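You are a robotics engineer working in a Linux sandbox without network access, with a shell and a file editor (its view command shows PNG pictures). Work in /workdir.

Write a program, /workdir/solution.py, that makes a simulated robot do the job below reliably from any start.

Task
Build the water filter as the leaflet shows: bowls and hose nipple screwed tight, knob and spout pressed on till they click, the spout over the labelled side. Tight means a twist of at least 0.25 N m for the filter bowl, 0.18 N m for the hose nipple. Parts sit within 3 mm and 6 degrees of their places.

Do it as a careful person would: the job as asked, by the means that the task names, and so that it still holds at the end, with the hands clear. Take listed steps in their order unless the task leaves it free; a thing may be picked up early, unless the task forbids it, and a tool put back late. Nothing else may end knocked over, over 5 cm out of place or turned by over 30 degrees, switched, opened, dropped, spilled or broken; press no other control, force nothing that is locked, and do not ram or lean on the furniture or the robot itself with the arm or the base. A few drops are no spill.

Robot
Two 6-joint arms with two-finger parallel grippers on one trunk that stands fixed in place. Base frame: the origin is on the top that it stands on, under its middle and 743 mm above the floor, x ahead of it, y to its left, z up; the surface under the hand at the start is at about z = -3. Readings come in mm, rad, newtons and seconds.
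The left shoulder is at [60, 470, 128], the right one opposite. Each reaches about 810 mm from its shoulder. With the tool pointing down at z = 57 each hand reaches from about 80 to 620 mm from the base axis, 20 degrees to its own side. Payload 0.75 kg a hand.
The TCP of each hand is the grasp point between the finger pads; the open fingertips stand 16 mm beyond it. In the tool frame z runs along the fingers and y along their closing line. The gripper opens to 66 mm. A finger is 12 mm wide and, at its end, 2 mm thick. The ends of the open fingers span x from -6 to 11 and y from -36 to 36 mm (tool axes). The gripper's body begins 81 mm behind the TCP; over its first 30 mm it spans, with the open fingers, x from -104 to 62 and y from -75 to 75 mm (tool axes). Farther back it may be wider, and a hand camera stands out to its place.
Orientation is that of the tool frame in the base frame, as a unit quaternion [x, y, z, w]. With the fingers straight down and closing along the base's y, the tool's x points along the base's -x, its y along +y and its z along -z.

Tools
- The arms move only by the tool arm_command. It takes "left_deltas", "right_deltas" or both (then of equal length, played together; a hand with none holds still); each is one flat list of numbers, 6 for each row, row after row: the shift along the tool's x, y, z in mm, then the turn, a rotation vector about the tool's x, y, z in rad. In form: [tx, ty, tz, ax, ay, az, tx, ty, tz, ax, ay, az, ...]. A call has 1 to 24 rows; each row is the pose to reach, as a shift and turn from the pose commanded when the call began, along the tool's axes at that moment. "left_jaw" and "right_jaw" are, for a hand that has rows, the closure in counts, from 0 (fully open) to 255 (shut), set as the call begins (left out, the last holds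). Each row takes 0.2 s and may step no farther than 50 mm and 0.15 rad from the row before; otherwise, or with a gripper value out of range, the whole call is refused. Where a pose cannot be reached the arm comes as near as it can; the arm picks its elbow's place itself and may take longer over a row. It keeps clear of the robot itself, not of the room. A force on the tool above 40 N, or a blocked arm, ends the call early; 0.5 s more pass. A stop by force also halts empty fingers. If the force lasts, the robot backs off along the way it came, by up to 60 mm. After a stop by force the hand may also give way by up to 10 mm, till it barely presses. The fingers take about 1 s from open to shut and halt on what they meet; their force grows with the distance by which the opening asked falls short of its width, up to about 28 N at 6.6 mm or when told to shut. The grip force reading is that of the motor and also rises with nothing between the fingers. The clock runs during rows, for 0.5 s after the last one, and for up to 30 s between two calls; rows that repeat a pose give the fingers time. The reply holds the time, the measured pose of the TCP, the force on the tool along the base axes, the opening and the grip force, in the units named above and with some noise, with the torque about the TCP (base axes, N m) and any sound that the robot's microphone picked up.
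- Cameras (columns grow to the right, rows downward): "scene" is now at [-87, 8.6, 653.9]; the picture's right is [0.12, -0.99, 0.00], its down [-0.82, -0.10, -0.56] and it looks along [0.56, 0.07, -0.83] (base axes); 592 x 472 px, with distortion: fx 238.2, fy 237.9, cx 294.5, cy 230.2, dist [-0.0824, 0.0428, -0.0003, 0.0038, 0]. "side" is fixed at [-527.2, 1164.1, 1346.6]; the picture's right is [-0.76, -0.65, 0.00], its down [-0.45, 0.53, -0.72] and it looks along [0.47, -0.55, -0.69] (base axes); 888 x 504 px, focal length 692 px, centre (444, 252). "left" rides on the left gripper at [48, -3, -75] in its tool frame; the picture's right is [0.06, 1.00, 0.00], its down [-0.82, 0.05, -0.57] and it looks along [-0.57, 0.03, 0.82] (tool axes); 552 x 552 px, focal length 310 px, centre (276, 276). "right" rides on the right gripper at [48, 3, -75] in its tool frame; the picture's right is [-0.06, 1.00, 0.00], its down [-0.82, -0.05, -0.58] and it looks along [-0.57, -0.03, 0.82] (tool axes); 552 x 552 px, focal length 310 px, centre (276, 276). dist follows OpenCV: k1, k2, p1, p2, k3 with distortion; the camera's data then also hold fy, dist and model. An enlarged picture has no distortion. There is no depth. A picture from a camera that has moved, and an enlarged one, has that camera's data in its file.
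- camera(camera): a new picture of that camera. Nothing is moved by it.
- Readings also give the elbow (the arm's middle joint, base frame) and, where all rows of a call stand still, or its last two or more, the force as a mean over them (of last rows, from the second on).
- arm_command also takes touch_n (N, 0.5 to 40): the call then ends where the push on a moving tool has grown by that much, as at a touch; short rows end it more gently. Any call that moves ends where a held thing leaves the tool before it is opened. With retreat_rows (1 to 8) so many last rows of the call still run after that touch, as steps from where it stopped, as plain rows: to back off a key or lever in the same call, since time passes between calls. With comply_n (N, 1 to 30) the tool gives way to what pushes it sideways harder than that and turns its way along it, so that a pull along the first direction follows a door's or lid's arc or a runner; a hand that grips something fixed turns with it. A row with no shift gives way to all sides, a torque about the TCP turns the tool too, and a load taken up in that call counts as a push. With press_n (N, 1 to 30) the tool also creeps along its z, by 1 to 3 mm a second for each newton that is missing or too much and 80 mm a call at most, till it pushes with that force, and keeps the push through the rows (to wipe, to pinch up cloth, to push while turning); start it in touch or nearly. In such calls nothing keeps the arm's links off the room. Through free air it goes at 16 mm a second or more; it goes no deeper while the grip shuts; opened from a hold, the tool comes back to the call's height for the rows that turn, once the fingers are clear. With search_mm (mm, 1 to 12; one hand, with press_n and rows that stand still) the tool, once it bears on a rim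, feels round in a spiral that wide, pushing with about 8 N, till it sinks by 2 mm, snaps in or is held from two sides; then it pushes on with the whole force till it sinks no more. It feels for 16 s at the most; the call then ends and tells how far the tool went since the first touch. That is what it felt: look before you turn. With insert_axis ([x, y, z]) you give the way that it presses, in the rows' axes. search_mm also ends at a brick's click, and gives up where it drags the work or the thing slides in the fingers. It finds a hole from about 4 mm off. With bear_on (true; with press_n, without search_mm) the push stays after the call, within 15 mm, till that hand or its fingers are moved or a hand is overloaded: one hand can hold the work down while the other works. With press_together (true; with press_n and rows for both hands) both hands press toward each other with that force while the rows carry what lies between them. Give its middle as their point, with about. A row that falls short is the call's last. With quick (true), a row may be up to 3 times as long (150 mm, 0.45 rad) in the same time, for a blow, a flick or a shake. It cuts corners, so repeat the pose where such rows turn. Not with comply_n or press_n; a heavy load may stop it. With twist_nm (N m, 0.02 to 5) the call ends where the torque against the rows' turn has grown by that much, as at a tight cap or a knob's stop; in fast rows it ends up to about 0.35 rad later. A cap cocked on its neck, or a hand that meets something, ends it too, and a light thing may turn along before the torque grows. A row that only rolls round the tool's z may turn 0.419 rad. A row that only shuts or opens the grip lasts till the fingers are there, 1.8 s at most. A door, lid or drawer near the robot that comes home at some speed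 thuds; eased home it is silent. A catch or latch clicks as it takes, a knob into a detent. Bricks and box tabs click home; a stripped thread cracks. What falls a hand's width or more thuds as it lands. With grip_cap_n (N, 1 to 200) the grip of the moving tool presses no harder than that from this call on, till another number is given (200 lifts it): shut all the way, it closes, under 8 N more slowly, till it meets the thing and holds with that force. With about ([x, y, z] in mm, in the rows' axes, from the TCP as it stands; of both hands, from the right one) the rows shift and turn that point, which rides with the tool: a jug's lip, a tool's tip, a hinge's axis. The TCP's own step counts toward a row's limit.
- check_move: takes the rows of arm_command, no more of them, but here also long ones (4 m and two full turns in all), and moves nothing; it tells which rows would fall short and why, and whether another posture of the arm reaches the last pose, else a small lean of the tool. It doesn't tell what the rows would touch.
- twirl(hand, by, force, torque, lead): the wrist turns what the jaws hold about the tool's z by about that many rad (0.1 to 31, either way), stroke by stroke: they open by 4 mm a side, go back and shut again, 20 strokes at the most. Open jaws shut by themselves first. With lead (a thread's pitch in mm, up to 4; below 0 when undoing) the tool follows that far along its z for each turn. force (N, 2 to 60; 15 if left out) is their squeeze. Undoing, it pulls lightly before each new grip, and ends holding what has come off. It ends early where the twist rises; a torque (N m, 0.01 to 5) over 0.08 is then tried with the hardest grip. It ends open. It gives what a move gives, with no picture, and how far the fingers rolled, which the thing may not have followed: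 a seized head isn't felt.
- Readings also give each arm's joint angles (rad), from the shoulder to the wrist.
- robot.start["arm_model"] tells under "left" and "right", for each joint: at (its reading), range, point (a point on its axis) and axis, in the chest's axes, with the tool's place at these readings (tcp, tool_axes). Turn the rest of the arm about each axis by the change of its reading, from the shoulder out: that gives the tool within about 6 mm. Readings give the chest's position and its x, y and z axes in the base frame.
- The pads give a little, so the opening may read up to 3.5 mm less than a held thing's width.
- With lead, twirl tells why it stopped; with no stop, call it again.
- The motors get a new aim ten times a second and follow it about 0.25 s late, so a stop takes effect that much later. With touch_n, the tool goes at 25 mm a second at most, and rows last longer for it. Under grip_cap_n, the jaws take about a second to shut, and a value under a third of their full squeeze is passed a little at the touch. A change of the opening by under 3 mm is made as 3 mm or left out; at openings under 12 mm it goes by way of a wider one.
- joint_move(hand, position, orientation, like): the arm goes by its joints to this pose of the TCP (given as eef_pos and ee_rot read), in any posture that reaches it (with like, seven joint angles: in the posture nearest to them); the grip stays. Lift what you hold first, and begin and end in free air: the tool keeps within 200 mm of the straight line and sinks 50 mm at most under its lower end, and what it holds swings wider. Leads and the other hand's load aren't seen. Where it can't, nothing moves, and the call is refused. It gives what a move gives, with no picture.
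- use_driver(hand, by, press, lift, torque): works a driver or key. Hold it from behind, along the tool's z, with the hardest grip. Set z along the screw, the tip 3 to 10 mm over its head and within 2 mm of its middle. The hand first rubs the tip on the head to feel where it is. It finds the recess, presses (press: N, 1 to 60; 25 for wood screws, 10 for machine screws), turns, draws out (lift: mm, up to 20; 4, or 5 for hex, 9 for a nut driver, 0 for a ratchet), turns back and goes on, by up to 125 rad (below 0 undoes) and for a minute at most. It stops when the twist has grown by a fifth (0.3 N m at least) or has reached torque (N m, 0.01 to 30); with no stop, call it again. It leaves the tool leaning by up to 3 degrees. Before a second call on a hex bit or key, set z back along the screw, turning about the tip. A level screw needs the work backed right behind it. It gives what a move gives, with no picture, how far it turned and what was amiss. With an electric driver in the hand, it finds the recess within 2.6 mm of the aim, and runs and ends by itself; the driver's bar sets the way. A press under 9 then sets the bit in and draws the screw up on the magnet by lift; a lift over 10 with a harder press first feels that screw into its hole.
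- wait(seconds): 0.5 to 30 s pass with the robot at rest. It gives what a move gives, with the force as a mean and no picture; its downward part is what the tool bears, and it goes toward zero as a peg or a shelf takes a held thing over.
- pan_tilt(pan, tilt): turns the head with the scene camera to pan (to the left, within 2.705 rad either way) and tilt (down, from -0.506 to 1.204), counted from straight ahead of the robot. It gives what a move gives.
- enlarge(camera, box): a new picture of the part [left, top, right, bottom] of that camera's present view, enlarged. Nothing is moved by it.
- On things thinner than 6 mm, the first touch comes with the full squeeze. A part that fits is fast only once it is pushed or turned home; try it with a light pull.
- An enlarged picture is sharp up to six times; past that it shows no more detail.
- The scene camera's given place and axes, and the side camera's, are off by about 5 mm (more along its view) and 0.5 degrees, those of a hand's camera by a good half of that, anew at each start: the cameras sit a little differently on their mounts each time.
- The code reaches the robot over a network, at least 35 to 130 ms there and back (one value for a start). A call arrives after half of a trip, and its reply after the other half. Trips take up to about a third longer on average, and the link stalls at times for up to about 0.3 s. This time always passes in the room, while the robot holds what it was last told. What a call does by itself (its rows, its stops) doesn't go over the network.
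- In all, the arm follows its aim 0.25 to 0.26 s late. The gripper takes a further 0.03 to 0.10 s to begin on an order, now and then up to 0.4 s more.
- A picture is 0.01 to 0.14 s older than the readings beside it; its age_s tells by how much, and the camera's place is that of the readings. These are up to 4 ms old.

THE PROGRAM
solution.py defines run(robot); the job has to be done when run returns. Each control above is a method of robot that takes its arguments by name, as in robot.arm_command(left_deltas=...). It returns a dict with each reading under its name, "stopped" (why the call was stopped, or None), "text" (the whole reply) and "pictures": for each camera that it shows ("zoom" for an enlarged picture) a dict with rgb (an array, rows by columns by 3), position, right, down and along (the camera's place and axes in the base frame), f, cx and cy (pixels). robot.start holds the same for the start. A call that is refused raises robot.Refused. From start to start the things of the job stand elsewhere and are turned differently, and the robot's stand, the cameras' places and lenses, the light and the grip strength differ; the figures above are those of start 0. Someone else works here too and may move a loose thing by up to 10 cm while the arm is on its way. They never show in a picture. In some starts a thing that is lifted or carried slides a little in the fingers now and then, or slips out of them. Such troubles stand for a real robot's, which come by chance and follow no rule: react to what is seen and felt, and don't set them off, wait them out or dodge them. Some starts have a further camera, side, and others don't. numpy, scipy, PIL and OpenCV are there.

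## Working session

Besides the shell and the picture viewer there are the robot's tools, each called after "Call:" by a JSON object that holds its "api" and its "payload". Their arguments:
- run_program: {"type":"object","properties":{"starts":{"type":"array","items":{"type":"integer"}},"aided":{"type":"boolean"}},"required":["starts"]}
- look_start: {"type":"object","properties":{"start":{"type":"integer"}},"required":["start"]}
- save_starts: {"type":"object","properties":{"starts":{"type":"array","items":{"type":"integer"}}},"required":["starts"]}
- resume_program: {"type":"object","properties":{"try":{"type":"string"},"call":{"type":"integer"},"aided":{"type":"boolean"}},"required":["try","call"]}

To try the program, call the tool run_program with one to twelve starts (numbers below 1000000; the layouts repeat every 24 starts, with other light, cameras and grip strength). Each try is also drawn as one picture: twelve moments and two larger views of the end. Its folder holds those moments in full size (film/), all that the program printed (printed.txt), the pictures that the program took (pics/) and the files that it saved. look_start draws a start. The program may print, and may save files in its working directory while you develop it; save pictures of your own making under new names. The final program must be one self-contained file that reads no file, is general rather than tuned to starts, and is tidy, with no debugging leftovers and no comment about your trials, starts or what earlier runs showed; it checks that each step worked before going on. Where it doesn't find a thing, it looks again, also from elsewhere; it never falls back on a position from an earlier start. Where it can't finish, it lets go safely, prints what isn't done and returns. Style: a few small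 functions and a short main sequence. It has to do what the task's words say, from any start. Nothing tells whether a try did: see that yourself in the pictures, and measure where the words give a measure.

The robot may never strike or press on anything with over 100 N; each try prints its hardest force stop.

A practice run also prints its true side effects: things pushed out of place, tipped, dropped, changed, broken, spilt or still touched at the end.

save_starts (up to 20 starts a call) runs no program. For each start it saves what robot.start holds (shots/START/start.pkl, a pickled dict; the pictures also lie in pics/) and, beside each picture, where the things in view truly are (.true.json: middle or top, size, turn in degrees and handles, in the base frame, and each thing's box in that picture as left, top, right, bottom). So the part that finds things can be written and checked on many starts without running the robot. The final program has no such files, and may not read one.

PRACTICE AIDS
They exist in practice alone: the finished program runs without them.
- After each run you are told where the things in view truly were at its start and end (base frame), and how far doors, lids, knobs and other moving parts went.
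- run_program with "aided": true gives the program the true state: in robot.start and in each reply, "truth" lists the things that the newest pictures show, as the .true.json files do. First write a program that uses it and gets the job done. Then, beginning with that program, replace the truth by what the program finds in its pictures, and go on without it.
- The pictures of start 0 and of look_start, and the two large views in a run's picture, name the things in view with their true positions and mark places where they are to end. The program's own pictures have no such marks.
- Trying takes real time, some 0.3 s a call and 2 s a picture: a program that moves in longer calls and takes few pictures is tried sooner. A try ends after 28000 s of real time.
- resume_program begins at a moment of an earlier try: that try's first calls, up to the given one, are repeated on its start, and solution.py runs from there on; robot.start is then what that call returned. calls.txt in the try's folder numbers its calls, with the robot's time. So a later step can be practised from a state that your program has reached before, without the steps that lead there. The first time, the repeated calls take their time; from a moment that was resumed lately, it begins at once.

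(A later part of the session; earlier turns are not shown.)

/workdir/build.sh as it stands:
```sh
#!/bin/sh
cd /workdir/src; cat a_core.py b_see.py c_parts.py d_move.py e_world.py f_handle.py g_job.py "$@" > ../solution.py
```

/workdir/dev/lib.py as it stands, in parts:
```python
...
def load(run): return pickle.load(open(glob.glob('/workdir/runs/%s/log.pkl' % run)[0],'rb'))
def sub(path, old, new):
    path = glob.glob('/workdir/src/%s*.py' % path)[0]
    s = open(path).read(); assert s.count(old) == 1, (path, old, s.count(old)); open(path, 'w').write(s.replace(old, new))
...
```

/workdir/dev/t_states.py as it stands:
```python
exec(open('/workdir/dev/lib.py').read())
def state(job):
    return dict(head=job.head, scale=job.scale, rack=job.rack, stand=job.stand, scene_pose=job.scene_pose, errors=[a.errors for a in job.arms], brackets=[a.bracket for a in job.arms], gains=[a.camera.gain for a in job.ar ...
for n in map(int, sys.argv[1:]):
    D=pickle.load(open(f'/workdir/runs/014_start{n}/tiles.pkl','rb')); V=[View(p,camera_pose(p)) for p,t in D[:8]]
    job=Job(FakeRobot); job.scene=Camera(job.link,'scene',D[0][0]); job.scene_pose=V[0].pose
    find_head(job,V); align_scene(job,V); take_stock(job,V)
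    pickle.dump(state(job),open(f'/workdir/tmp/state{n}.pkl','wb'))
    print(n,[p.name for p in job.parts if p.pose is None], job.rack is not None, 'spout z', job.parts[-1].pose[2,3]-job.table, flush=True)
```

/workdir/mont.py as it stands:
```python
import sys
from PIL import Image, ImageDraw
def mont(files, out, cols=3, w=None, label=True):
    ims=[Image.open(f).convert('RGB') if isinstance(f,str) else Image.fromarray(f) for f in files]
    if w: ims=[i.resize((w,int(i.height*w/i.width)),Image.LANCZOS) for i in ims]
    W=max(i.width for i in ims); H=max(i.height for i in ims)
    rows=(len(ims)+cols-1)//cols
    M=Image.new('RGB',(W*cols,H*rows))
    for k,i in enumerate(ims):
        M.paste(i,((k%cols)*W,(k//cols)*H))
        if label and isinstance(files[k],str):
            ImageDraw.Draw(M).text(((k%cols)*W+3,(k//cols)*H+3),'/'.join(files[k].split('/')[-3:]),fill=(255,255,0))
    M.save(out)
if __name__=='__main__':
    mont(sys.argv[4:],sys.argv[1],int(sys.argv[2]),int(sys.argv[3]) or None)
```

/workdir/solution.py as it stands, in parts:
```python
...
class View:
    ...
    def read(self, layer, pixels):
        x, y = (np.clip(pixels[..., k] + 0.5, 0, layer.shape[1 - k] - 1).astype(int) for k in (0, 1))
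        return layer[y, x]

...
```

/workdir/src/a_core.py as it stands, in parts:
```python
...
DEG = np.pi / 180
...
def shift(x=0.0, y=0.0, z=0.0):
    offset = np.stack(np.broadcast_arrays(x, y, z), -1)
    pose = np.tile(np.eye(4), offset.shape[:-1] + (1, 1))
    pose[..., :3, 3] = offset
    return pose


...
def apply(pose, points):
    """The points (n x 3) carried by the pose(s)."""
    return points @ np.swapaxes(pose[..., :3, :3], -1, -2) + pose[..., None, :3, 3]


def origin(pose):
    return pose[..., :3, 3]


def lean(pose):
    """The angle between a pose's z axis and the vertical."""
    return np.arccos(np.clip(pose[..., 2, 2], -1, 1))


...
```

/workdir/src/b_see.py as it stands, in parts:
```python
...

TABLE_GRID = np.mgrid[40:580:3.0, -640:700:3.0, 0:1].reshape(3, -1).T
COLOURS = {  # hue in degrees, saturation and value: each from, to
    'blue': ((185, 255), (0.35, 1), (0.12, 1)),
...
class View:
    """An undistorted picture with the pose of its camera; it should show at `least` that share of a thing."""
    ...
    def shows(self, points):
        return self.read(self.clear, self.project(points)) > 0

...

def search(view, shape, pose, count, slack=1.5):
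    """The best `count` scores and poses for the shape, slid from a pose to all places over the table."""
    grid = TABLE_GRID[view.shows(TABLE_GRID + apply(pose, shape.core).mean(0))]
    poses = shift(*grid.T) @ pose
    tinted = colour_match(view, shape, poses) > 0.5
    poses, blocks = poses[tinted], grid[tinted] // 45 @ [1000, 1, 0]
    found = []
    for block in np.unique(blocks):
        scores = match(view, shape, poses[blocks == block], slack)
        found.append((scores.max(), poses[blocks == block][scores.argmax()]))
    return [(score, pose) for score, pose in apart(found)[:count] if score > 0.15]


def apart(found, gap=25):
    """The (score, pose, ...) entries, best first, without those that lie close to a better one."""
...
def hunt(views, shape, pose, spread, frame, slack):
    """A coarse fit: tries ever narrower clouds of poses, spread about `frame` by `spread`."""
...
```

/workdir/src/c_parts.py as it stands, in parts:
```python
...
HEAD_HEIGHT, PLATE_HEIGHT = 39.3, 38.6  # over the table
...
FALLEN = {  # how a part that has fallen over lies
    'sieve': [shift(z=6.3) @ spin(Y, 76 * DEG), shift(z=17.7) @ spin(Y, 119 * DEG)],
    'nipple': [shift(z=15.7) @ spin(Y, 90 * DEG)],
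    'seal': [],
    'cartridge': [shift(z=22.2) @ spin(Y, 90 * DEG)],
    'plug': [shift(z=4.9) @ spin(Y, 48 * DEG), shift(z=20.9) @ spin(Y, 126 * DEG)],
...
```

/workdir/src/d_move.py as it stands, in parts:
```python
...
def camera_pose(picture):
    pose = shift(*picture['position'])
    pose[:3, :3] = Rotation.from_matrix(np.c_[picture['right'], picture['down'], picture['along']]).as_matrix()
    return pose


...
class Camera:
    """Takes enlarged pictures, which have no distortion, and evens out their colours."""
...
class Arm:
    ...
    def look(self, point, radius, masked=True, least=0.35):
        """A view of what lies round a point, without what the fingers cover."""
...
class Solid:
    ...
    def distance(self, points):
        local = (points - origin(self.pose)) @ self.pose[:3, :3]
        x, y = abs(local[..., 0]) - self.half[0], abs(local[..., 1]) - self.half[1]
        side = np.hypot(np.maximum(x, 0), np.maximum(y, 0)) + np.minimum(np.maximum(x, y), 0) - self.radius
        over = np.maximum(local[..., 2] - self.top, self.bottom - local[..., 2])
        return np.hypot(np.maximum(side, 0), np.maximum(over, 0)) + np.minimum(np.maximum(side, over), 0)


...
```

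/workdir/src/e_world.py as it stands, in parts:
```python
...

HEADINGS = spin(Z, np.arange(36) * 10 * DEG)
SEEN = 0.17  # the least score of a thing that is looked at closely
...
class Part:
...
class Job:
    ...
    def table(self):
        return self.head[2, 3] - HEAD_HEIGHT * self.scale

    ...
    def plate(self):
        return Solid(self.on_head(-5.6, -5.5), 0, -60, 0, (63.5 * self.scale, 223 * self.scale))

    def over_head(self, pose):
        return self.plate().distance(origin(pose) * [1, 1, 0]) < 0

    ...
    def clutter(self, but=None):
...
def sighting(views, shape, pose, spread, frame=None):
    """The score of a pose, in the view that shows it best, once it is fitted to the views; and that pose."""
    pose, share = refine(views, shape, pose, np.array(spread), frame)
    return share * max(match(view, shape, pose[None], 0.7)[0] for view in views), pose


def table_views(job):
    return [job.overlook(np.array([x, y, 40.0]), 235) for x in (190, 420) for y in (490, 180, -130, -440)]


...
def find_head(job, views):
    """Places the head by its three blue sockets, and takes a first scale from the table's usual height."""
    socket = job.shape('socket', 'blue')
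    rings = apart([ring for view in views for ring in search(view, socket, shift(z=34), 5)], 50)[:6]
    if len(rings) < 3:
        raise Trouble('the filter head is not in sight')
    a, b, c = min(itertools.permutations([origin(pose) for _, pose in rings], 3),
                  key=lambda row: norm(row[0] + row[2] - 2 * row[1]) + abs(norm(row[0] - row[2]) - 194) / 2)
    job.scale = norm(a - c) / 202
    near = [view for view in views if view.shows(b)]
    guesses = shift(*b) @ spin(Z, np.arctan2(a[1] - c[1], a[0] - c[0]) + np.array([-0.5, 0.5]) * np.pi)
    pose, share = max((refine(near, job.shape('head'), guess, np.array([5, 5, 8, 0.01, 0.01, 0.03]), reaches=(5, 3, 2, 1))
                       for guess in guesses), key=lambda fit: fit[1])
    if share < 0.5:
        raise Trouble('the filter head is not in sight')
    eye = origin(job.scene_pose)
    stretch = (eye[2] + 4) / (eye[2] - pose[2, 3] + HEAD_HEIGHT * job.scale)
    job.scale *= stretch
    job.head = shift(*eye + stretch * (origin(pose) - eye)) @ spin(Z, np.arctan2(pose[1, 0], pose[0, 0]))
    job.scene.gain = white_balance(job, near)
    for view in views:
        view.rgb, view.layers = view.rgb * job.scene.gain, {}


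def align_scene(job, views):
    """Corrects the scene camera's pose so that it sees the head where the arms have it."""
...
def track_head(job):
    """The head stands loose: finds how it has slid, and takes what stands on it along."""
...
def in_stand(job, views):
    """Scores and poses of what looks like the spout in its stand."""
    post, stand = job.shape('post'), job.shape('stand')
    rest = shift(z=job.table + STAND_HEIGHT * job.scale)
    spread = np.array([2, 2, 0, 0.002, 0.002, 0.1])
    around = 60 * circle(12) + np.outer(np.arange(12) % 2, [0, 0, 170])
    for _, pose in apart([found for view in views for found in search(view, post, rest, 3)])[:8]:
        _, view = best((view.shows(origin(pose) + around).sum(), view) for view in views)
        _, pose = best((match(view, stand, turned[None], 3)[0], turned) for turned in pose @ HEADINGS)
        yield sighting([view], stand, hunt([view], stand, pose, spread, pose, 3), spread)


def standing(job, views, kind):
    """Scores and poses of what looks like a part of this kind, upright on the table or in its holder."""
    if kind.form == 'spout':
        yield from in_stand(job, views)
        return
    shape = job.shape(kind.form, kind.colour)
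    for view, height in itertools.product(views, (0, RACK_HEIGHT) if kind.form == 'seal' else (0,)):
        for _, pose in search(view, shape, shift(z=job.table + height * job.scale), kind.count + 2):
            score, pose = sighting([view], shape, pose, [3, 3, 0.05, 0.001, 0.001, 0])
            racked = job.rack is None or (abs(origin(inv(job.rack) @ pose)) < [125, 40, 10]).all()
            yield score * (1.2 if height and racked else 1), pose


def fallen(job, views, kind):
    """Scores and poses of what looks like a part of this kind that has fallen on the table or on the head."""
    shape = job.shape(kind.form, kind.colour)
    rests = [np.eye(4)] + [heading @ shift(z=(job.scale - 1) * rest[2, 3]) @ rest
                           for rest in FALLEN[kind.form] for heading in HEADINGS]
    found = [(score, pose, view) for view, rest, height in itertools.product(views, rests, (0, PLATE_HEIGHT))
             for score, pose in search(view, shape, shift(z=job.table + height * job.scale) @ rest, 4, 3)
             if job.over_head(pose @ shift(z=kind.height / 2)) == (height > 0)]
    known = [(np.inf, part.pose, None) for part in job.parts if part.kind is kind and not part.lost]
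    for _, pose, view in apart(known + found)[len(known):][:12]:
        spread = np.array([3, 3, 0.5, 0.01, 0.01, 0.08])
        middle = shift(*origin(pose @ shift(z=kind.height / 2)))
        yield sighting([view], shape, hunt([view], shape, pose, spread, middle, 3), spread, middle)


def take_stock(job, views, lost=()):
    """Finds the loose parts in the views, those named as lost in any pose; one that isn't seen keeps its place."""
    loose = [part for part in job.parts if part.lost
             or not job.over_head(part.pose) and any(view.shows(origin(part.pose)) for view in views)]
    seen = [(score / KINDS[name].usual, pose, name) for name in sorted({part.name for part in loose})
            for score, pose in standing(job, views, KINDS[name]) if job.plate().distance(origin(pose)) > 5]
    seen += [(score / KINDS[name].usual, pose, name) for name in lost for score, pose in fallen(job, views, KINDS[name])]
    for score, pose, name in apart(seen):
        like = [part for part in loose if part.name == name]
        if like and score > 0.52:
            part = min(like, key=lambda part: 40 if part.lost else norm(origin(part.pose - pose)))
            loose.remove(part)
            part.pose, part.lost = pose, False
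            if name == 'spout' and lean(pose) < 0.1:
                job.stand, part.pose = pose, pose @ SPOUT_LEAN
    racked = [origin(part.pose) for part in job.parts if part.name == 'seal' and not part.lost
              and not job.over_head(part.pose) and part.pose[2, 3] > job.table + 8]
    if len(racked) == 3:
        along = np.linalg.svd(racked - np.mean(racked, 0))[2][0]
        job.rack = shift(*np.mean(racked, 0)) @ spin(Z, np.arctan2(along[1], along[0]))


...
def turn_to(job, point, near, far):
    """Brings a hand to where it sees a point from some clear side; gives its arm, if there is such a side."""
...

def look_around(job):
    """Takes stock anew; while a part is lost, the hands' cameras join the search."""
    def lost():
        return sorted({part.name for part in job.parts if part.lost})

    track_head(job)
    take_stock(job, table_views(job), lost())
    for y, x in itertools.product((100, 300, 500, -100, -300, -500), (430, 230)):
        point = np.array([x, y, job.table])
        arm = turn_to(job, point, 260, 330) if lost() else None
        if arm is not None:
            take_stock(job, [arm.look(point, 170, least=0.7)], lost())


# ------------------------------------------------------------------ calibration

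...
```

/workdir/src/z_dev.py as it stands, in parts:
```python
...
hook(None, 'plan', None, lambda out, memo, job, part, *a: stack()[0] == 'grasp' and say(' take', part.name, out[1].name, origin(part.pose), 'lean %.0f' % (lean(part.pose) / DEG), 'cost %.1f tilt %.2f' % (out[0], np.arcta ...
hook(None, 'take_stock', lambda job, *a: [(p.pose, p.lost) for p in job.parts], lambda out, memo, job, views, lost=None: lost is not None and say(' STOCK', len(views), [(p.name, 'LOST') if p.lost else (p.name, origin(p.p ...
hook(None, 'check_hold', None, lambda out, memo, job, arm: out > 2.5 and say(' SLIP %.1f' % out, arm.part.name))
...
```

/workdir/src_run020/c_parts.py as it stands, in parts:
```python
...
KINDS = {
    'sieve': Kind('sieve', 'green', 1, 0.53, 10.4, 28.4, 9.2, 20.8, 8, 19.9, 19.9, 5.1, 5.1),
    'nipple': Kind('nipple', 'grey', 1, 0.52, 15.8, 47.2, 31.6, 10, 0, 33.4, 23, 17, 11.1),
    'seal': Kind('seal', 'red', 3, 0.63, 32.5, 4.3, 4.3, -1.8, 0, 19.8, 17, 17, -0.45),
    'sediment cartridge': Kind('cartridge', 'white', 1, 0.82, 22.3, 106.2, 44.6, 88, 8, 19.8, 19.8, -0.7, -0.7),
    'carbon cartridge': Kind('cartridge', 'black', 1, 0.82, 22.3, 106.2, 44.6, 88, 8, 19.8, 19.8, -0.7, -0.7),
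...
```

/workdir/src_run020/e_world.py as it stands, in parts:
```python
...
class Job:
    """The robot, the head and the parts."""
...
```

```bash
cd /workdir && cat > dev/lint.py <<'E'
import ast, builtins, symtable, sys, re
src=open('/workdir/solution.py').read(); top=symtable.symtable(src,'s','exec')
defined={s.get_name() for s in top.get_symbols() if s.is_assigned() or s.is_imported() or s.is_namespace()}
used=set()
def walk(t):
    for s in t.get_symbols():
        if s.is_referenced() and s.is_global():
            used.add(s.get_name())
            if s.get_name() not in defined and not hasattr(builtins,s.get_name()): print('undefined',s.get_name(),'in',t.get_name())
        if t is not top and t.get_type()=='function' and s.is_local() and not s.is_referenced() and s.get_name()!='_' and not any(s.get_name() in c.get_identifiers() for c in t.get_children()) and not s.get_name().startswith('.'): print('unused local',s.get_name(),'in',t.get_name())
    for c in t.get_children(): walk(c)
walk(top); print('unused',defined-used-{'run'})
tree=ast.parse(src); sig={}
for n in ast.walk(tree):
    if isinstance(n,ast.FunctionDef): sig.setdefault(n.name,[]).append(n.args)
attrs={n.attr for n in ast.walk(tree) if isinstance(n,ast.Attribute)}
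print('unused methods',[k for k in sig if k not in attrs and len(re.findall(r'\b%s\b'%k,src))<2])
for n in ast.walk(tree):
    if isinstance(n,ast.Call) and not any(isinstance(a,ast.Starred) for a in n.args):
        name=getattr(n.func,'id',None) or (getattr(n.func,'attr',None) if getattr(getattr(n.func,'value',None),'id','') in ('arm','job','view','self') else None)
        if name in sig:
            k=len(n.args)+isinstance(n.func,ast.Attribute)
            if not any((k<=len(a.args) or a.vararg) and k+len(n.keywords)>=len(a.args)-len(a.defaults) for a in sig[name]): print('args',name,n.lineno)
print(len(src.splitlines()),'lines; longer than 120:',[i+1 for i,l in enumerate(src.splitlines()) if len(l)>120])
E
./build.sh && python dev/lint.py; time python dev/t_states.py 24 27 33
```

```text
unused local value in jacobian
unused local points in hides
unused local eye in hides
unused local corners in fingers
unused local edges in fingers
unused local self in read
unused local shape in refine
unused local reach in refine
unused local x in lambda
unused local base in links
unused local star in hulls
unused local pace in travel
unused local opening in clearances
unused local size in balls
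unused local part in blockers
unused local job in table_views
unused local job in white_balance
unused local spots in white_balance
unused local socket in find_head
unused local post in in_stand
unused local rest in in_stand
unused local views in take_stock
unused local q in measure_head
unused local tools in easiest
unused local goal in choose
unused local opening in best_hand
unused local stations in best_hand
unused {'X', '_'}
unused methods ['run']
1782 lines; longer than 120: [334, 701, 1018, 1034, 1104, 1157, 1183, 1285, 1549]
24 [] True spout z 19.89059180101695
27 [] True spout z 19.519714966175272
33 [] True spout z 17.998100964442166
real	0m50.027s
user	0m48.336s
sys	0m1.431s
```

```bash
cd /workdir && cat > dev/t_fallen.py <<'E'
exec(open('/workdir/dev/lib.py').read())
n=int(sys.argv[1])
D=pickle.load(open(f'/workdir/runs/014_start{n}/tiles.pkl','rb')); V=[View(p,camera_pose(p)) for p,t in D[:8]]
job=Job(FakeRobot); job.scene=Camera(job.link,'scene',D[0][0]); job.scene_pose=V[0].pose
find_head(job,V); align_scene(job,V); take_stock(job,V)
for name,kind in KINDS.items():
    t=time.time(); F=apart(fallen(job,V,kind)); print(name,'%.0fs'%(time.time()-t),[(round(s/kind.usual,2),origin(p).round(),round(lean(p)/DEG)) for s,p in F[:3]],flush=True)
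E
timeout 560 python dev/t_fallen.py 27 | sed 's/np.float64//g; s/array//g'
```

```text
sieve 44s [((0.38), ([305., 381.,   1.]), 73), ((0.21), ([320., 358.,  11.]), 115)]
nipple 73s [((0.51), ([567., 316.,  10.]), 86), ((0.45), ([572., 121.,  15.]), 94), ((0.38), ([ 445., -237.,   14.]), 90)]
seal 1s [((0.23), ([487., 171.,  -7.]), 5), ((0.06), ([394., 155.,  -4.]), 1)]
sediment cartridge 84s [((1.03), ([567., 145.,  17.]), 89), ((0.98), ([576.,  42.,  20.]), 91), ((0.54), ([562., 199.,  16.]), 90)]
carbon cartridge 60s [((0.41), ([474., 511.,  22.]), 94), ((0.34), ([396., 439.,  18.]), 89), ((0.25), ([438., 507.,  19.]), 90)]
clay cartridge 165s [((0.58), ([562.,  23.,  15.]), 88), ((0.55), ([567., -80.,  19.]), 92), ((0.43), ([ 428., -261.,   20.]), 90)]
plug 64s [((0.58), ([ 198., -222.,   20.]), 124), ((0.38), ([349., 113.,  15.]), 124), ((0.28), ([326., 102.,  52.]), 124)]
```

```bash
cd /workdir && python - <<'E'
exec(open('dev/lib.py').read())
sub('b_','''def search(view, shape, pose, count, slack=1.5):
    """The best `count` scores and poses for the shape, slid from a pose to all places over the table."""
    grid = TABLE_GRID[view.shows(TABLE_GRID + apply(pose, shape.core).mean(0))]
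''','''def search(view, shape, pose, grid, count, slack=1.5):
    """The best `count` scores and poses for the shape, shifted from a pose by each point of a grid."""
    grid = grid[view.shows(grid + apply(pose, shape.core).mean(0))]
''')
sub('b_',"TABLE_GRID = np.mgrid[40:580:3.0, -640:700:3.0, 0:1].reshape(3, -1).T\n","")
sub('e_',"HEADINGS = ","TABLE_GRID = np.mgrid[40:580:3.0, -640:700:3.0, 0:1].reshape(3, -1).T\nHEADINGS = ")
sub('e_',"shift(z=34), 5)","shift(z=34), TABLE_GRID, 5)")
sub('e_',"search(view, post, rest, 3)","search(view, post, rest, TABLE_GRID, 3)")
sub('e_',"height * job.scale), kind.count + 2)","height * job.scale), TABLE_GRID, kind.count + 2)")
s=open('src/e_world.py').read()
a=s.index('def fallen('); b=s.index('    for score, pose, name in apart(seen):')
s=s[:a]+'''def fallen(job, views, part):
    """Scores and poses of what looks like the part, fallen on open table or on the head."""
    kind, spread = part.kind, np.array([3, 3, 0.5, 0.01, 0.01, 0.08])
    shape, middle = job.shape(kind.form, kind.colour), shift(z=kind.height * job.scale / 2)
    grid = TABLE_GRID[::2] + [0, 0, job.table]
    grid[job.over_head(shift(*grid.T)), 2] += PLATE_HEIGHT * job.scale
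    grid = grid[np.min([solid.distance(grid + [0, 0, 22]) for solid in job.clutter(part)], 0) > 0]
    rests = [np.eye(4)] + [heading @ shift(*-origin(rest @ middle)[:2], (job.scale - 1) * rest[2, 3]) @ rest
                           for rest in FALLEN[kind.form] for heading in HEADINGS]
    found = [(score, pose @ middle, view) for view, rest in itertools.product(views, rests)
             for score, pose in search(view, shape, rest, grid, 3, 3)]
    for _, centre, view in apart(found)[:10]:
        frame = shift(*origin(centre))
        yield sighting([view], shape, hunt([view], shape, centre @ inv(middle), spread, frame, 3), spread, frame)


def candidates(job, views, parts, thorough):
    """Relative scores, poses and the name for what looks like some like parts."""
    kind, lost = parts[0].kind, [part for part in parts if part.lost]
    found = [(score, pose) for score, pose in standing(job, views, kind) if job.plate().distance(origin(pose)) > 5]
    if thorough and lost and sum(score > 0.75 * kind.usual for score, _ in apart(found)) < len(parts):
        found += fallen(job, views, lost[0])
    return [(score / kind.usual, pose, parts[0].name) for score, pose in found]


def take_stock(job, views, thorough=False):
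    """Finds the loose parts in the views, if `thorough` also fallen ones; one that isn't seen keeps its place."""
    loose = [part for part in job.parts if part.lost
             or not job.over_head(part.pose) and any(view.shows(origin(part.pose)) for view in views)]
    seen = [candidate for _, like in itertools.groupby(loose, lambda part: part.name)
            for candidate in candidates(job, views, list(like), thorough)]
'''+s[b:]
a=s.index('def look_around('); b=s.index('# ------------------------------------------------------------------ calibration')
s=s[:a]+'''def look_around(job):
    """Takes stock anew; while a part is lost, the hands' cameras join the search."""
    track_head(job)
    take_stock(job, table_views(job), thorough=True)
    for y, x in itertools.product((100, 300, 500, -100, -300, -500), (430, 230)):
        point = np.array([x, y, job.table])
        arm = any(part.lost for part in job.parts) and turn_to(job, point, 260, 330)
        if arm:
            take_stock(job, [arm.look(point, 170, least=0.7)], thorough=True)


'''+s[b:]
open('src/e_world.py','w').write(s)
sub('z_',"job, views, lost=None: lost is not None and","job, views, thorough=False: thorough and")
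s=open('dev/lint.py').read(); a=s.index("        if t is not top"); b=s.index("    for c in t.get_children(): walk(c)"); open('dev/lint.py','w').write(s[:a]+s[b:])
s=open('dev/t_fallen.py').read().replace("fallen(job,V,kind)","fallen(job,V,Part(name,kind))"); open('dev/t_fallen.py','w').write(s)
E
./build.sh && python dev/lint.py; (timeout 560 python dev/t_fallen.py 27 > tmp/a.txt & timeout 560 python dev/t_fallen.py 33 > tmp/b.txt; wait); cat tmp/a.txt tmp/b.txt | sed 's/np.float64//g; s/array//g; s/[][()]//g'; ./build.sh z_dev.py
```

```text
unused {'_', 'X'}
unused methods ['run']
1788 lines; longer than 120: [333, 700, 1018, 1034, 1163, 1189, 1291, 1555]
sieve 9s 0.37, 305., 380.,   2., 74
nipple 25s 0.34, 239., -75.,  52., 93, 0.31, 509., 350.,  10., 91, 0.26, 296., 223.,  47., 87
seal 1s 0.96, 236., 430.,  -3., 2, 0.85, 220., 501.,  -4., 3, 0.85, 202., 571.,  -4., 2
sediment cartridge 29s 0.42, 434., 421.,  20., 90, 0.39, 312., 272.,  58., 93, 0.3, 488., 435.,  24., 94
carbon cartridge 19s 0.5, 408., 449.,  -7., 1, 0.42, 473., 510.,  22., 93, 0.25, 439., 508.,  18., 89
clay cartridge 64s 0.32,  366., -343.,   20., 89, 0.32, 401., 472.,  17., 90, 0.31, 375.,   7.,  19., 93
plug 16s 0.32, 324., 108.,  54., 125, 0.29, 350., 106.,  15., 125, 0.25, 354., 219.,  16., 125
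bowl 29s 0.41,  396., -122.,   32., 92, 0.41, 435., 444.,  29., 90, 0.38, 372., -23.,  29., 91
knob 7s 0.24, 275., 218.,  36., 2, 0.18, 285., 189.,  35., 5, 0.18, 273.,  24.,  34., 2
spout 108s 0.59, 492.,  24.,  -5., 3, 0.47, 193., 101.,  48., 93, 0.36, 523.,  35.,  -2., 3
sieve 9s 0.53, 349., 184.,   1., 72
nipple 23s 0.36,  258., -223.,   46., 90, 0.28,  271., -152.,   45., 91, 0.28,  128., -365.,   13., 93
seal 2s 1.02, 171., 308.,  -3., 1, 0.92, 146., 243.,  -3., 2, 0.87, 195., 373.,  -3., 1
sediment cartridge 24s 0.93, 400., 154.,  -3., 4, 0.46, 481., 181.,  13., 87, 0.37, 533.,  80.,  17., 89
carbon cartridge 22s 0.41, 417., 324.,  14., 87, 0.27, 370., 649.,  -4., 2, 0.2,  516., -297.,   16., 89
clay cartridge 61s 0.38, 416.,  46.,  14., 89, 0.37, 444., 145.,  14., 90, 0.31, 528., 192.,  13., 88
plug 17s 0.57,  125., -355.,   16., 125, 0.33, 270., -56.,  36., 46, 0.3,  345., -149.,   14., 123
bowl 24s 0.53,  423., -237.,   28., 91, 0.5,  369., -132.,   29., 92, 0.34,  454., -316.,   21., 86
knob 8s 0.7,  127., -363.,   -4., 2, 0.3,  375., -281.,    7., 87, 0.25, 258.,  37.,  32., 4
spout 108s 0.5, 464., 173.,  -4., 3, 0.45,  501., -227.,   12., 97, 0.36,  199., -150.,   42., 91
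```

Call:
{"api": "run_program", "payload": {"starts": [48,49,50,51,52,53,54,55,56,57,58,59], "aided": true}}

```text
start 48: the program ran to its end; ended at 1470 s after 848 calls; force stops 0; side effects: none; picture: runs/021_start48/film.png
truly, at the start (base frame, mm): rubber seal middle [242.0, 575.0, 16.0], turned -91.0 degrees; sediment cartridge middle [477.0, 290.0, 50.0], turned -60.0 degrees; end plug middle [95.0, -93.0, 11.0], turned -56.0 degrees; rubber seal middle [241.0, 495.0, 16.0], turned -91.0 degrees; carbon cartridge middle [475.0, 401.0, 50.0], turned -105.0 degrees; end plug middle [423.0, -52.0, 11.0], turned -90.0 degrees; rubber seal middle [239.0, 414.0, 16.0], turned -91.0 degrees; clay cartridge middle [412.0, 197.0, 50.0], turned -95.0 degrees; end plug middle [290.0, -177.0, 11.0], turned -107.0 degrees; inlet sieve middle [418.0, 310.0, 12.0], turned -73.0 degrees; filter bowl middle [416.0, 57.0, 72.0], turned -60.0 degrees; filter bowl middle [510.0, -7.0, 72.0], turned -99.0 degrees; filter bowl middle [425.0, -155.0, 72.0], turned -55.0 degrees; hose nipple middle [345.0, 463.0, 21.0], turned -108.0 degrees; filter tap knob middle [119.0, -180.0, 9.0], turned -65.0 degrees; filter spout middle [307.0, -303.0, 107.0], turned -87.0 degrees
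truly, at the end (base frame, mm): rubber seal middle [302.0, 205.0, 38.0], turned 24.0 degrees; sediment cartridge middle [303.0, 205.0, 89.0], turned -79.0 degrees; end plug middle [303.0, 204.0, 145.0], turned -16.0 degrees; rubber seal middle [297.0, 104.0, 38.0], turned -96.0 degrees; carbon cartridge middle [297.0, 105.0, 89.0], turned -154.0 degrees; end plug middle [291.0, 5.0, 145.0], turned -92.0 degrees; rubber seal middle [292.0, 3.0, 38.0], turned 176.0 degrees; clay cartridge middle [291.0, 4.0, 89.0], turned -114.0 degrees; end plug middle [296.0, 104.0, 146.0], turned -39.0 degrees; inlet sieve middle [308.0, 287.0, 56.0], turned -79.0 degrees; filter bowl middle [303.0, 205.0, 114.0], turned -82.0 degrees; filter bowl middle [297.0, 104.0, 114.0], turned -123.0 degrees; filter bowl middle [291.0, 4.0, 114.0], turned -79.0 degrees; hose nipple middle [307.0, 288.0, 71.0], turned -111.0 degrees; filter tap knob middle [313.0, -85.0, 57.0], turned -174.0 degrees; filter spout middle [220.0, -78.0, 127.0], turned -96.0 degrees
The filter is built.
fitted 16, real 3120 s, cpu 248

start 49: the program did not end by itself; ended at 118 s after 49 calls; force stops 0; side effects: none; picture: runs/021_start49/film.png
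truly, at the start (base frame, mm): rubber seal middle [204.0, 449.0, 16.0], turned -101.0 degrees; sediment cartridge middle [445.0, 196.0, 50.0], turned -84.0 degrees; end plug middle [158.0, -170.0, 12.0], turned -129.0 degrees; rubber seal middle [190.0, 378.0, 16.0], turned -101.0 degrees; carbon cartridge middle [434.0, 345.0, 50.0], turned -87.0 degrees; end plug middle [171.0, -258.0, 12.0], turned -122.0 degrees; rubber seal middle [176.0, 307.0, 16.0], turned -101.0 degrees; clay cartridge middle [437.0, 90.0, 50.0], turned -63.0 degrees; end plug middle [332.0, -246.0, 12.0], turned -93.0 degrees; inlet sieve middle [339.0, 311.0, 13.0], turned -97.0 degrees; filter bowl middle [411.0, -118.0, 70.0], turned -98.0 degrees; filter bowl middle [531.0, -155.0, 70.0], turned -95.0 degrees; filter bowl middle [416.0, -238.0, 70.0], turned -122.0 degrees; hose nipple middle [461.0, 280.0, 21.0], turned -61.0 degrees; filter tap knob middle [298.0, -308.0, 10.0], turned -69.0 degrees; filter spout middle [378.0, -430.0, 104.0], turned -102.0 degrees
truly, at the end (base frame, mm): rubber seal middle [204.0, 449.0, 16.0], turned -101.0 degrees; sediment cartridge middle [445.0, 196.0, 50.0], turned -84.0 degrees; end plug middle [158.0, -170.0, 12.0], turned -129.0 degrees; rubber seal middle [190.0, 378.0, 16.0], turned -101.0 degrees; carbon cartridge middle [434.0, 345.0, 50.0], turned -87.0 degrees; end plug middle [171.0, -258.0, 12.0], turned -122.0 degrees; rubber seal middle [176.0, 307.0, 16.0], turned -101.0 degrees; clay cartridge middle [437.0, 90.0, 50.0], turned -63.0 degrees; end plug middle [332.0, -246.0, 12.0], turned -93.0 degrees; inlet sieve middle [339.0, 311.0, 13.0], turned -97.0 degrees; filter bowl middle [411.0, -118.0, 70.0], turned -98.0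 degrees; filter bowl middle [531.0, -155.0, 70.0], turned -95.0 degrees; filter bowl middle [416.0, -238.0, 70.0], turned -122.0 degrees; hose nipple middle [461.0, 280.0, 21.0], turned -61.0 degrees; filter tap knob middle [298.0, -308.0, 10.0], turned -69.0 degrees; filter spout middle [378.0, -430.0, 104.0], turned -102.0 degrees

start 50: the program ran to its end; ended at 1600 s after 883 calls; force stops 0; side effects: none; picture: runs/021_start50/film.png
truly, at the start (base frame, mm): rubber seal middle [151.0, 343.0, 9.0], turned -62.0 degrees; sediment cartridge middle [403.0, 149.0, 41.0], turned -92.0 degrees; end plug middle [119.0, -352.0, 4.0], turned -120.0 degrees; rubber seal middle [185.0, 279.0, 9.0], turned -62.0 degrees; carbon cartridge middle [396.0, 238.0, 41.0], turned -92.0 degrees; end plug middle [204.0, -365.0, 4.0], turned -105.0 degrees; rubber seal middle [219.0, 215.0, 9.0], turned -62.0 degrees; clay cartridge middle [393.0, -13.0, 41.0], turned -86.0 degrees; end plug middle [395.0, -277.0, 4.0], turned -83.0 degrees; inlet sieve middle [364.0, 96.0, 5.0], turned -93.0 degrees; filter bowl middle [471.0, -164.0, 61.0], turned -76.0 degrees; filter bowl middle [481.0, -270.0, 61.0], turned -101.0 degrees; filter bowl middle [448.0, -369.0, 61.0], turned -83.0 degrees; hose nipple middle [332.0, 251.0, 14.0], turned -80.0 degrees; filter tap knob middle [270.0, -449.0, 3.0], turned -120.0 degrees; filter spout middle [257.0, -550.0, 93.0], turned -65.0 degrees
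truly, at the end (base frame, mm): rubber seal middle [279.0, -173.0, 29.0], turned -168.0 degrees; sediment cartridge middle [281.0, 11.0, 76.0], turned -107.0 degrees; end plug middle [277.0, -174.0, 128.0], turned -135.0 degrees; rubber seal middle [280.0, -81.0, 29.0], turned -170.0 degrees; carbon cartridge middle [279.0, -81.0, 76.0], turned -92.0 degrees; end plug middle [280.0, 11.0, 130.0], turned -165.0 degrees; rubber seal middle [281.0, 11.0, 29.0], turned -169.0 degrees; clay cartridge middle [278.0, -174.0, 76.0], turned -86.0 degrees; end plug middle [280.0, -80.0, 130.0], turned 20.0 degrees; inlet sieve middle [282.0, 88.0, 46.0], turned 40.0 degrees; filter bowl middle [280.0, 12.0, 100.0], turned -148.0 degrees; filter bowl middle [278.0, -174.0, 100.0], turned 171.0 degrees; filter bowl middle [279.0, -81.0, 100.0], turned -141.0 degrees; hose nipple middle [281.0, 88.0, 60.0], turned 4.0 degrees; filter tap knob middle [302.0, -255.0, 47.0], turned -171.0 degrees; filter spout middle [217.0, -253.0, 111.0], turned -92.0 degrees
The filter is built.
fitted 16, real 3330 s, cpu 266

start 51: the program ran to its end; ended at 1508 s after 843 calls; force stops 0; side effects: none; picture: runs/021_start51/film.png
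truly, at the start (base frame, mm): rubber seal middle [196.0, 560.0, 18.0], turned -76.0 degrees; sediment cartridge middle [423.0, 387.0, 51.0], turned -93.0 degrees; end plug middle [103.0, -75.0, 12.0], turned -71.0 degrees; rubber seal middle [213.0, 492.0, 18.0], turned -76.0 degrees; carbon cartridge middle [415.0, 459.0, 51.0], turned -85.0 degrees; end plug middle [203.0, -160.0, 12.0], turned -102.0 degrees; rubber seal middle [230.0, 423.0, 18.0], turned -76.0 degrees; clay cartridge middle [398.0, 150.0, 51.0], turned -119.0 degrees; end plug middle [291.0, -197.0, 12.0], turned -97.0 degrees; inlet sieve middle [295.0, 365.0, 13.0], turned -88.0 degrees; filter bowl middle [400.0, -20.0, 72.0], turned -87.0 degrees; filter bowl middle [432.0, -125.0, 72.0], turned -97.0 degrees; filter bowl middle [447.0, -216.0, 72.0], turned -103.0 degrees; hose nipple middle [322.0, 449.0, 22.0], turned -62.0 degrees; filter tap knob middle [208.0, -226.0, 10.0], turned -65.0 degrees; filter spout middle [381.0, -302.0, 106.0], turned -127.0 degrees
truly, at the end (base frame, mm): rubber seal middle [288.0, 203.0, 38.0], turned -140.0 degrees; sediment cartridge middle [287.0, 203.0, 88.0], turned -96.0 degrees; end plug middle [287.0, 203.0, 144.0], turned -44.0 degrees; rubber seal middle [277.0, 4.0, 38.0], turned -154.0 degrees; carbon cartridge middle [284.0, 104.0, 88.0], turned -132.0 degrees; end plug middle [284.0, 103.0, 143.0], turned -60.0 degrees; rubber seal middle [281.0, 104.0, 38.0], turned -156.0 degrees; clay cartridge middle [278.0, 6.0, 88.0], turned -137.0 degrees; end plug middle [279.0, 7.0, 143.0], turned -40.0 degrees; inlet sieve middle [291.0, 284.0, 57.0], turned -92.0 degrees; filter bowl middle [288.0, 203.0, 113.0], turned -124.0 degrees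; filter bowl middle [283.0, 104.0, 113.0], turned -59.0 degrees; filter bowl middle [278.0, 5.0, 113.0], turned -111.0 degrees; hose nipple middle [292.0, 284.0, 71.0], turned -147.0 degrees; filter tap knob middle [300.0, -81.0, 57.0], turned -172.0 degrees; filter spout middle [210.0, -75.0, 125.0], turned -95.0 degrees
The filter is built.
fitted 16, real 3123 s, cpu 249

start 52: the program ran to its end; ended at 1488 s after 811 calls; force stops 0; side effects: none; picture: runs/021_start52/film.png
truly, at the start (base frame, mm): rubber seal middle [266.0, 589.0, 16.0], turned -93.0 degrees; sediment cartridge middle [481.0, 284.0, 52.0], turned -56.0 degrees; end plug middle [81.0, -110.0, 12.0], turned -65.0 degrees; rubber seal middle [262.0, 510.0, 16.0], turned -93.0 degrees; carbon cartridge middle [480.0, 373.0, 52.0], turned -67.0 degrees; end plug middle [172.0, -151.0, 12.0], turned -121.0 degrees; rubber seal middle [258.0, 432.0, 16.0], turned -93.0 degrees; clay cartridge middle [398.0, 233.0, 52.0], turned -97.0 degrees; end plug middle [401.0, -176.0, 12.0], turned -85.0 degrees; inlet sieve middle [416.0, 338.0, 13.0], turned -73.0 degrees; filter bowl middle [469.0, 46.0, 73.0], turned -117.0 degrees; filter bowl middle [445.0, -96.0, 73.0], turned -68.0 degrees; filter bowl middle [495.0, -191.0, 73.0], turned -87.0 degrees; hose nipple middle [405.0, 434.0, 22.0], turned -92.0 degrees; filter tap knob middle [245.0, -200.0, 10.0], turned -102.0 degrees; filter spout middle [322.0, -333.0, 109.0], turned -121.0 degrees
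truly, at the end (base frame, mm): rubber seal middle [283.0, 218.0, 39.0], turned 39.0 degrees; sediment cartridge middle [284.0, 218.0, 90.0], turned -56.0 degrees; end plug middle [285.0, 217.0, 147.0], turned -20.0 degrees; rubber seal middle [286.0, 117.0, 39.0], turned -155.0 degrees; carbon cartridge middle [286.0, 117.0, 90.0], turned -82.0 degrees; end plug middle [286.0, 117.0, 147.0], turned -106.0 degrees; rubber seal middle [287.0, 15.0, 39.0], turned -154.0 degrees; clay cartridge middle [286.0, 15.0, 90.0], turned -128.0 degrees; end plug middle [286.0, 16.0, 147.0], turned -11.0 degrees; inlet sieve middle [284.0, 302.0, 58.0], turned -104.0 degrees; filter bowl middle [285.0, 218.0, 116.0], turned -119.0 degrees; filter bowl middle [285.0, 116.0, 116.0], turned -56.0 degrees; filter bowl middle [286.0, 14.0, 116.0], turned -89.0 degrees; hose nipple middle [284.0, 302.0, 73.0], turned 54.0 degrees; filter tap knob middle [313.0, -73.0, 58.0], turned -177.0 degrees; filter spout middle [219.0, -73.0, 129.0], turned -91.0 degrees
The filter is built.
fitted 16, real 3126 s, cpu 258

start 53: the program ran to its end; ended at 1190 s after 676 calls; force stops 0; side effects: none; picture: runs/021_start53/film.png
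truly, at the start (base frame, mm): rubber seal middle [208.0, 581.0, 15.0], turned -93.0 degrees; sediment cartridge middle [404.0, 409.0, 45.0], turned -94.0 degrees; end plug middle [149.0, 26.0, 9.0], turned -112.0 degrees; rubber seal middle [205.0, 506.0, 15.0], turned -93.0 degrees; carbon cartridge middle [421.0, 491.0, 45.0], turned -101.0 degrees; end plug middle [236.0, -157.0, 9.0], turned -98.0 degrees; rubber seal middle [201.0, 431.0, 15.0], turned -93.0 degrees; clay cartridge middle [408.0, 276.0, 45.0], turned -70.0 degrees; end plug middle [281.0, -88.0, 9.0], turned -94.0 degrees; inlet sieve middle [394.0, 356.0, 10.0], turned -79.0 degrees; filter bowl middle [384.0, 133.0, 64.0], turned -93.0 degrees; filter bowl middle [425.0, -22.0, 64.0], turned -116.0 degrees; filter bowl middle [516.0, -32.0, 64.0], turned -86.0 degrees; hose nipple middle [354.0, 501.0, 18.0], turned -66.0 degrees; filter tap knob middle [296.0, -163.0, 7.0], turned -53.0 degrees; filter spout middle [289.0, -279.0, 96.0], turned -62.0 degrees
truly, at the end (base frame, mm): rubber seal middle [265.0, 247.0, 33.0], turned -137.0 degrees; sediment cartridge middle [265.0, 248.0, 79.0], turned -122.0 degrees; end plug middle [265.0, 248.0, 131.0], turned -81.0 degrees; rubber seal middle [265.0, 158.0, 33.0], turned -79.0 degrees; carbon cartridge middle [266.0, 156.0, 79.0], turned -161.0 degrees; end plug middle [267.0, 66.0, 131.0], turned -142.0 degrees; rubber seal middle [266.0, 65.0, 33.0], turned -154.0 degrees; clay cartridge middle [268.0, 66.0, 79.0], turned -101.0 degrees; end plug middle [266.0, 156.0, 130.0], turned -63.0 degrees; inlet sieve middle [263.0, 323.0, 50.0], turned -3.0 degrees; filter bowl middle [264.0, 248.0, 103.0], turned 179.0 degrees; filter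 bowl middle [266.0, 157.0, 103.0], turned 172.0 degrees; filter bowl middle [516.0, -32.0, 64.0], turned -86.0 degrees; hose nipple middle [263.0, 324.0, 64.0], turned 54.0 degrees; filter tap knob middle [296.0, -163.0, 7.0], turned -53.0 degrees; filter spout middle [289.0, -279.0, 96.0], turned -62.0 degrees
Setback: no bowl is in sight.
^^^^^^^^^^^^^
  File "solution.py", line 1807, in wrapped
    memo = before(*a, **k) if before else None
           ~~~~~~^^^^^^^^^
TypeError: <lambda>() got an unexpected keyword argument 'thorough'

fitted 13, real 2658 s, cpu 227

start 54: the program ran to its end; ended at 264 s after 92 calls; force stops 0; side effects: none; picture: runs/021_start54/film.png
truly, at the start (base frame, mm): rubber seal middle [269.0, 526.0, 12.0], turned -121.0 degrees; sediment cartridge middle [414.0, 328.0, 43.0], turned -99.0 degrees; end plug middle [160.0, -139.0, 6.0], turned -92.0 degrees; rubber seal middle [233.0, 465.0, 12.0], turned -121.0 degrees; carbon cartridge middle [473.0, 444.0, 43.0], turned -92.0 degrees; end plug middle [166.0, -77.0, 6.0], turned -64.0 degrees; rubber seal middle [196.0, 405.0, 12.0], turned -121.0 degrees; clay cartridge middle [418.0, 265.0, 43.0], turned -92.0 degrees; end plug middle [378.0, -71.0, 6.0], turned -126.0 degrees; inlet sieve middle [382.0, 413.0, 7.0], turned -65.0 degrees; filter bowl middle [447.0, 48.0, 63.0], turned -88.0 degrees; filter bowl middle [476.0, -43.0, 63.0], turned -90.0 degrees; filter bowl middle [480.0, -135.0, 63.0], turned -111.0 degrees; hose nipple middle [355.0, 474.0, 16.0], turned -105.0 degrees; filter tap knob middle [222.0, -201.0, 5.0], turned -100.0 degrees; filter spout middle [208.0, -292.0, 96.0], turned -100.0 degrees
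truly, at the end (base frame, mm): rubber seal middle [269.0, 526.0, 12.0], turned -121.0 degrees; sediment cartridge middle [414.0, 328.0, 43.0], turned -99.0 degrees; end plug middle [160.0, -139.0, 6.0], turned -92.0 degrees; rubber seal middle [233.0, 465.0, 12.0], turned -121.0 degrees; carbon cartridge middle [473.0, 444.0, 43.0], turned -92.0 degrees; end plug middle [166.0, -77.0, 6.0], turned -64.0 degrees; rubber seal middle [196.0, 405.0, 12.0], turned -121.0 degrees; clay cartridge middle [418.0, 265.0, 43.0], turned -92.0 degrees; end plug middle [378.0, -71.0, 6.0], turned -126.0 degrees; inlet sieve middle [308.0, 301.0, 49.0], turned -70.0 degrees; filter bowl middle [447.0, 48.0, 63.0], turned -88.0 degrees; filter bowl middle [476.0, -43.0, 63.0], turned -90.0 degrees; filter bowl middle [480.0, -135.0, 63.0], turned -111.0 degrees; hose nipple middle [310.0, 450.0, 16.0], turned -106.0 degrees; filter tap knob middle [222.0, -201.0, 5.0], turned -100.0 degrees; filter spout middle [208.0, -292.0, 96.0], turned -100.0 degrees
Setback: the nipple is not where it was.
^^^^^^^^^^^^^
  File "solution.py", line 1807, in wrapped
    memo = before(*a, **k) if before else None
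           ~~~~~~^^^^^^^^^
TypeError: <lambda>() got an unexpected keyword argument 'thorough'

fitted 1, real 1497 s, cpu 171

start 55: the program ran to its end; ended at 1581 s after 873 calls; force stops 0; side effects: none; picture: runs/021_start55/film.png
truly, at the start (base frame, mm): rubber seal middle [269.0, 560.0, 9.0], turned -95.0 degrees; sediment cartridge middle [412.0, 349.0, 42.0], turned -121.0 degrees; end plug middle [161.0, -63.0, 4.0], turned -59.0 degrees; rubber seal middle [262.0, 486.0, 9.0], turned -95.0 degrees; carbon cartridge middle [488.0, 339.0, 42.0], turned -99.0 degrees; end plug middle [397.0, -83.0, 4.0], turned -108.0 degrees; rubber seal middle [255.0, 411.0, 9.0], turned -95.0 degrees; clay cartridge middle [423.0, 253.0, 42.0], turned -108.0 degrees; end plug middle [344.0, -166.0, 4.0], turned -92.0 degrees; inlet sieve middle [345.0, 357.0, 5.0], turned -90.0 degrees; filter bowl middle [477.0, 96.0, 62.0], turned -128.0 degrees; filter bowl middle [477.0, -33.0, 62.0], turned -104.0 degrees; filter bowl middle [457.0, -176.0, 62.0], turned -110.0 degrees; hose nipple middle [372.0, 434.0, 14.0], turned -121.0 degrees; filter tap knob middle [366.0, -219.0, 3.0], turned -84.0 degrees; filter spout middle [324.0, -317.0, 95.0], turned -60.0 degrees
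truly, at the end (base frame, mm): rubber seal middle [289.0, 214.0, 30.0], turned -136.0 degrees; sediment cartridge middle [288.0, 213.0, 78.0], turned -147.0 degrees; end plug middle [288.0, 213.0, 130.0], turned -25.0 degrees; rubber seal middle [295.0, 119.0, 30.0], turned -153.0 degrees; carbon cartridge middle [293.0, 119.0, 78.0], turned -110.0 degrees; end plug middle [299.0, 22.0, 130.0], turned -30.0 degrees; rubber seal middle [300.0, 24.0, 30.0], turned -137.0 degrees; clay cartridge middle [299.0, 23.0, 78.0], turned -134.0 degrees; end plug middle [293.0, 119.0, 131.0], turned 31.0 degrees; inlet sieve middle [283.0, 291.0, 47.0], turned 93.0 degrees; filter bowl middle [287.0, 213.0, 102.0], turned 164.0 degrees; filter bowl middle [293.0, 118.0, 102.0], turned -127.0 degrees; filter bowl middle [299.0, 23.0, 102.0], turned -149.0 degrees; hose nipple middle [283.0, 291.0, 61.0], turned 150.0 degrees; filter tap knob middle [329.0, -57.0, 48.0], turned -140.0 degrees; filter spout middle [242.0, -61.0, 113.0], turned -88.0 degrees
The filter is built.
fitted 16, real 3218 s, cpu 260

start 56: the program ran to its end; ended at 1484 s after 814 calls; force stops 0; side effects: none; picture: runs/021_start56/film.png
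truly, at the start (base frame, mm): rubber seal middle [223.0, 563.0, 16.0], turned -85.0 degrees; sediment cartridge middle [378.0, 427.0, 44.0], turned -66.0 degrees; end plug middle [106.0, -34.0, 8.0], turned -66.0 degrees; rubber seal middle [230.0, 487.0, 16.0], turned -85.0 degrees; carbon cartridge middle [372.0, 500.0, 44.0], turned -89.0 degrees; end plug middle [388.0, -105.0, 8.0], turned -109.0 degrees; rubber seal middle [237.0, 411.0, 16.0], turned -85.0 degrees; clay cartridge middle [377.0, 285.0, 44.0], turned -82.0 degrees; end plug middle [295.0, -89.0, 8.0], turned -108.0 degrees; inlet sieve middle [325.0, 451.0, 9.0], turned -99.0 degrees; filter bowl middle [381.0, 123.0, 63.0], turned -101.0 degrees; filter bowl middle [458.0, 6.0, 63.0], turned -118.0 degrees; filter bowl middle [472.0, -117.0, 63.0], turned -53.0 degrees; hose nipple middle [317.0, 498.0, 18.0], turned -91.0 degrees; filter tap knob middle [364.0, -214.0, 7.0], turned -70.0 degrees; filter spout middle [218.0, -289.0, 95.0], turned -58.0 degrees
truly, at the end (base frame, mm): rubber seal middle [256.0, 250.0, 33.0], turned -125.0 degrees; sediment cartridge middle [256.0, 250.0, 79.0], turned -93.0 degrees; end plug middle [256.0, 249.0, 130.0], turned -48.0 degrees; rubber seal middle [262.0, 160.0, 33.0], turned -140.0 degrees; carbon cartridge middle [262.0, 159.0, 79.0], turned -145.0 degrees; end plug middle [269.0, 70.0, 129.0], turned 15.0 degrees; rubber seal middle [269.0, 69.0, 33.0], turned -110.0 degrees; clay cartridge middle [269.0, 70.0, 79.0], turned -108.0 degrees; end plug middle [262.0, 159.0, 129.0], turned -88.0 degrees; inlet sieve middle [251.0, 324.0, 50.0], turned -6.0 degrees; filter bowl middle [256.0, 250.0, 102.0], turned 72.0 degrees; filter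 bowl middle [262.0, 160.0, 102.0], turned 73.0 degrees; filter bowl middle [269.0, 69.0, 102.0], turned 151.0 degrees; hose nipple middle [251.0, 325.0, 63.0], turned 65.0 degrees; filter tap knob middle [298.0, -8.0, 50.0], turned -141.0 degrees; filter spout middle [215.0, -15.0, 113.0], turned -83.0 degrees
The filter is built.
fitted 16, real 3110 s, cpu 270

start 57: the simulator could not run this start; take another

start 58: the simulator could not run this start; take another

start 59: the program did not end by itself; ended at 100 s after 47 calls; force stops 0; side effects: none; picture: runs/021_start59/film.png
truly, at the start (base frame, mm): rubber seal middle [198.0, 626.0, 11.0], turned -90.0 degrees; sediment cartridge middle [381.0, 399.0, 42.0], turned -85.0 degrees; end plug middle [117.0, -36.0, 6.0], turned -82.0 degrees; rubber seal middle [197.0, 547.0, 11.0], turned -90.0 degrees; carbon cartridge middle [357.0, 505.0, 42.0], turned -104.0 degrees; end plug middle [305.0, -81.0, 6.0], turned -67.0 degrees; rubber seal middle [197.0, 468.0, 11.0], turned -90.0 degrees; clay cartridge middle [402.0, 334.0, 42.0], turned -78.0 degrees; end plug middle [221.0, -116.0, 6.0], turned -104.0 degrees; inlet sieve middle [344.0, 444.0, 7.0], turned -87.0 degrees; filter bowl middle [400.0, 125.0, 62.0], turned -70.0 degrees; filter bowl middle [524.0, 44.0, 62.0], turned -61.0 degrees; filter bowl middle [520.0, -123.0, 62.0], turned -68.0 degrees; hose nipple middle [284.0, 488.0, 15.0], turned -101.0 degrees; filter tap knob middle [297.0, -188.0, 4.0], turned -93.0 degrees; filter spout middle [192.0, -279.0, 94.0], turned -57.0 degrees
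truly, at the end (base frame, mm): rubber seal middle [198.0, 626.0, 11.0], turned -90.0 degrees; sediment cartridge middle [381.0, 399.0, 42.0], turned -85.0 degrees; end plug middle [117.0, -36.0, 6.0], turned -82.0 degrees; rubber seal middle [197.0, 547.0, 11.0], turned -90.0 degrees; carbon cartridge middle [357.0, 505.0, 42.0], turned -104.0 degrees; end plug middle [305.0, -81.0, 6.0], turned -67.0 degrees; rubber seal middle [197.0, 468.0, 11.0], turned -90.0 degrees; clay cartridge middle [402.0, 334.0, 42.0], turned -78.0 degrees; end plug middle [221.0, -116.0, 6.0], turned -104.0 degrees; inlet sieve middle [344.0, 444.0, 7.0], turned -87.0 degrees; filter bowl middle [400.0, 125.0, 62.0], turned -70.0 degrees; filter bowl middle [524.0, 44.0, 62.0], turned -61.0 degrees; filter bowl middle [520.0, -123.0, 62.0], turned -68.0 degrees; hose nipple middle [284.0, 488.0, 15.0], turned -101.0 degrees; filter tap knob middle [297.0, -188.0, 4.0], turned -93.0 degrees; filter spout middle [192.0, -279.0, 94.0], turned -57.0 degrees
```

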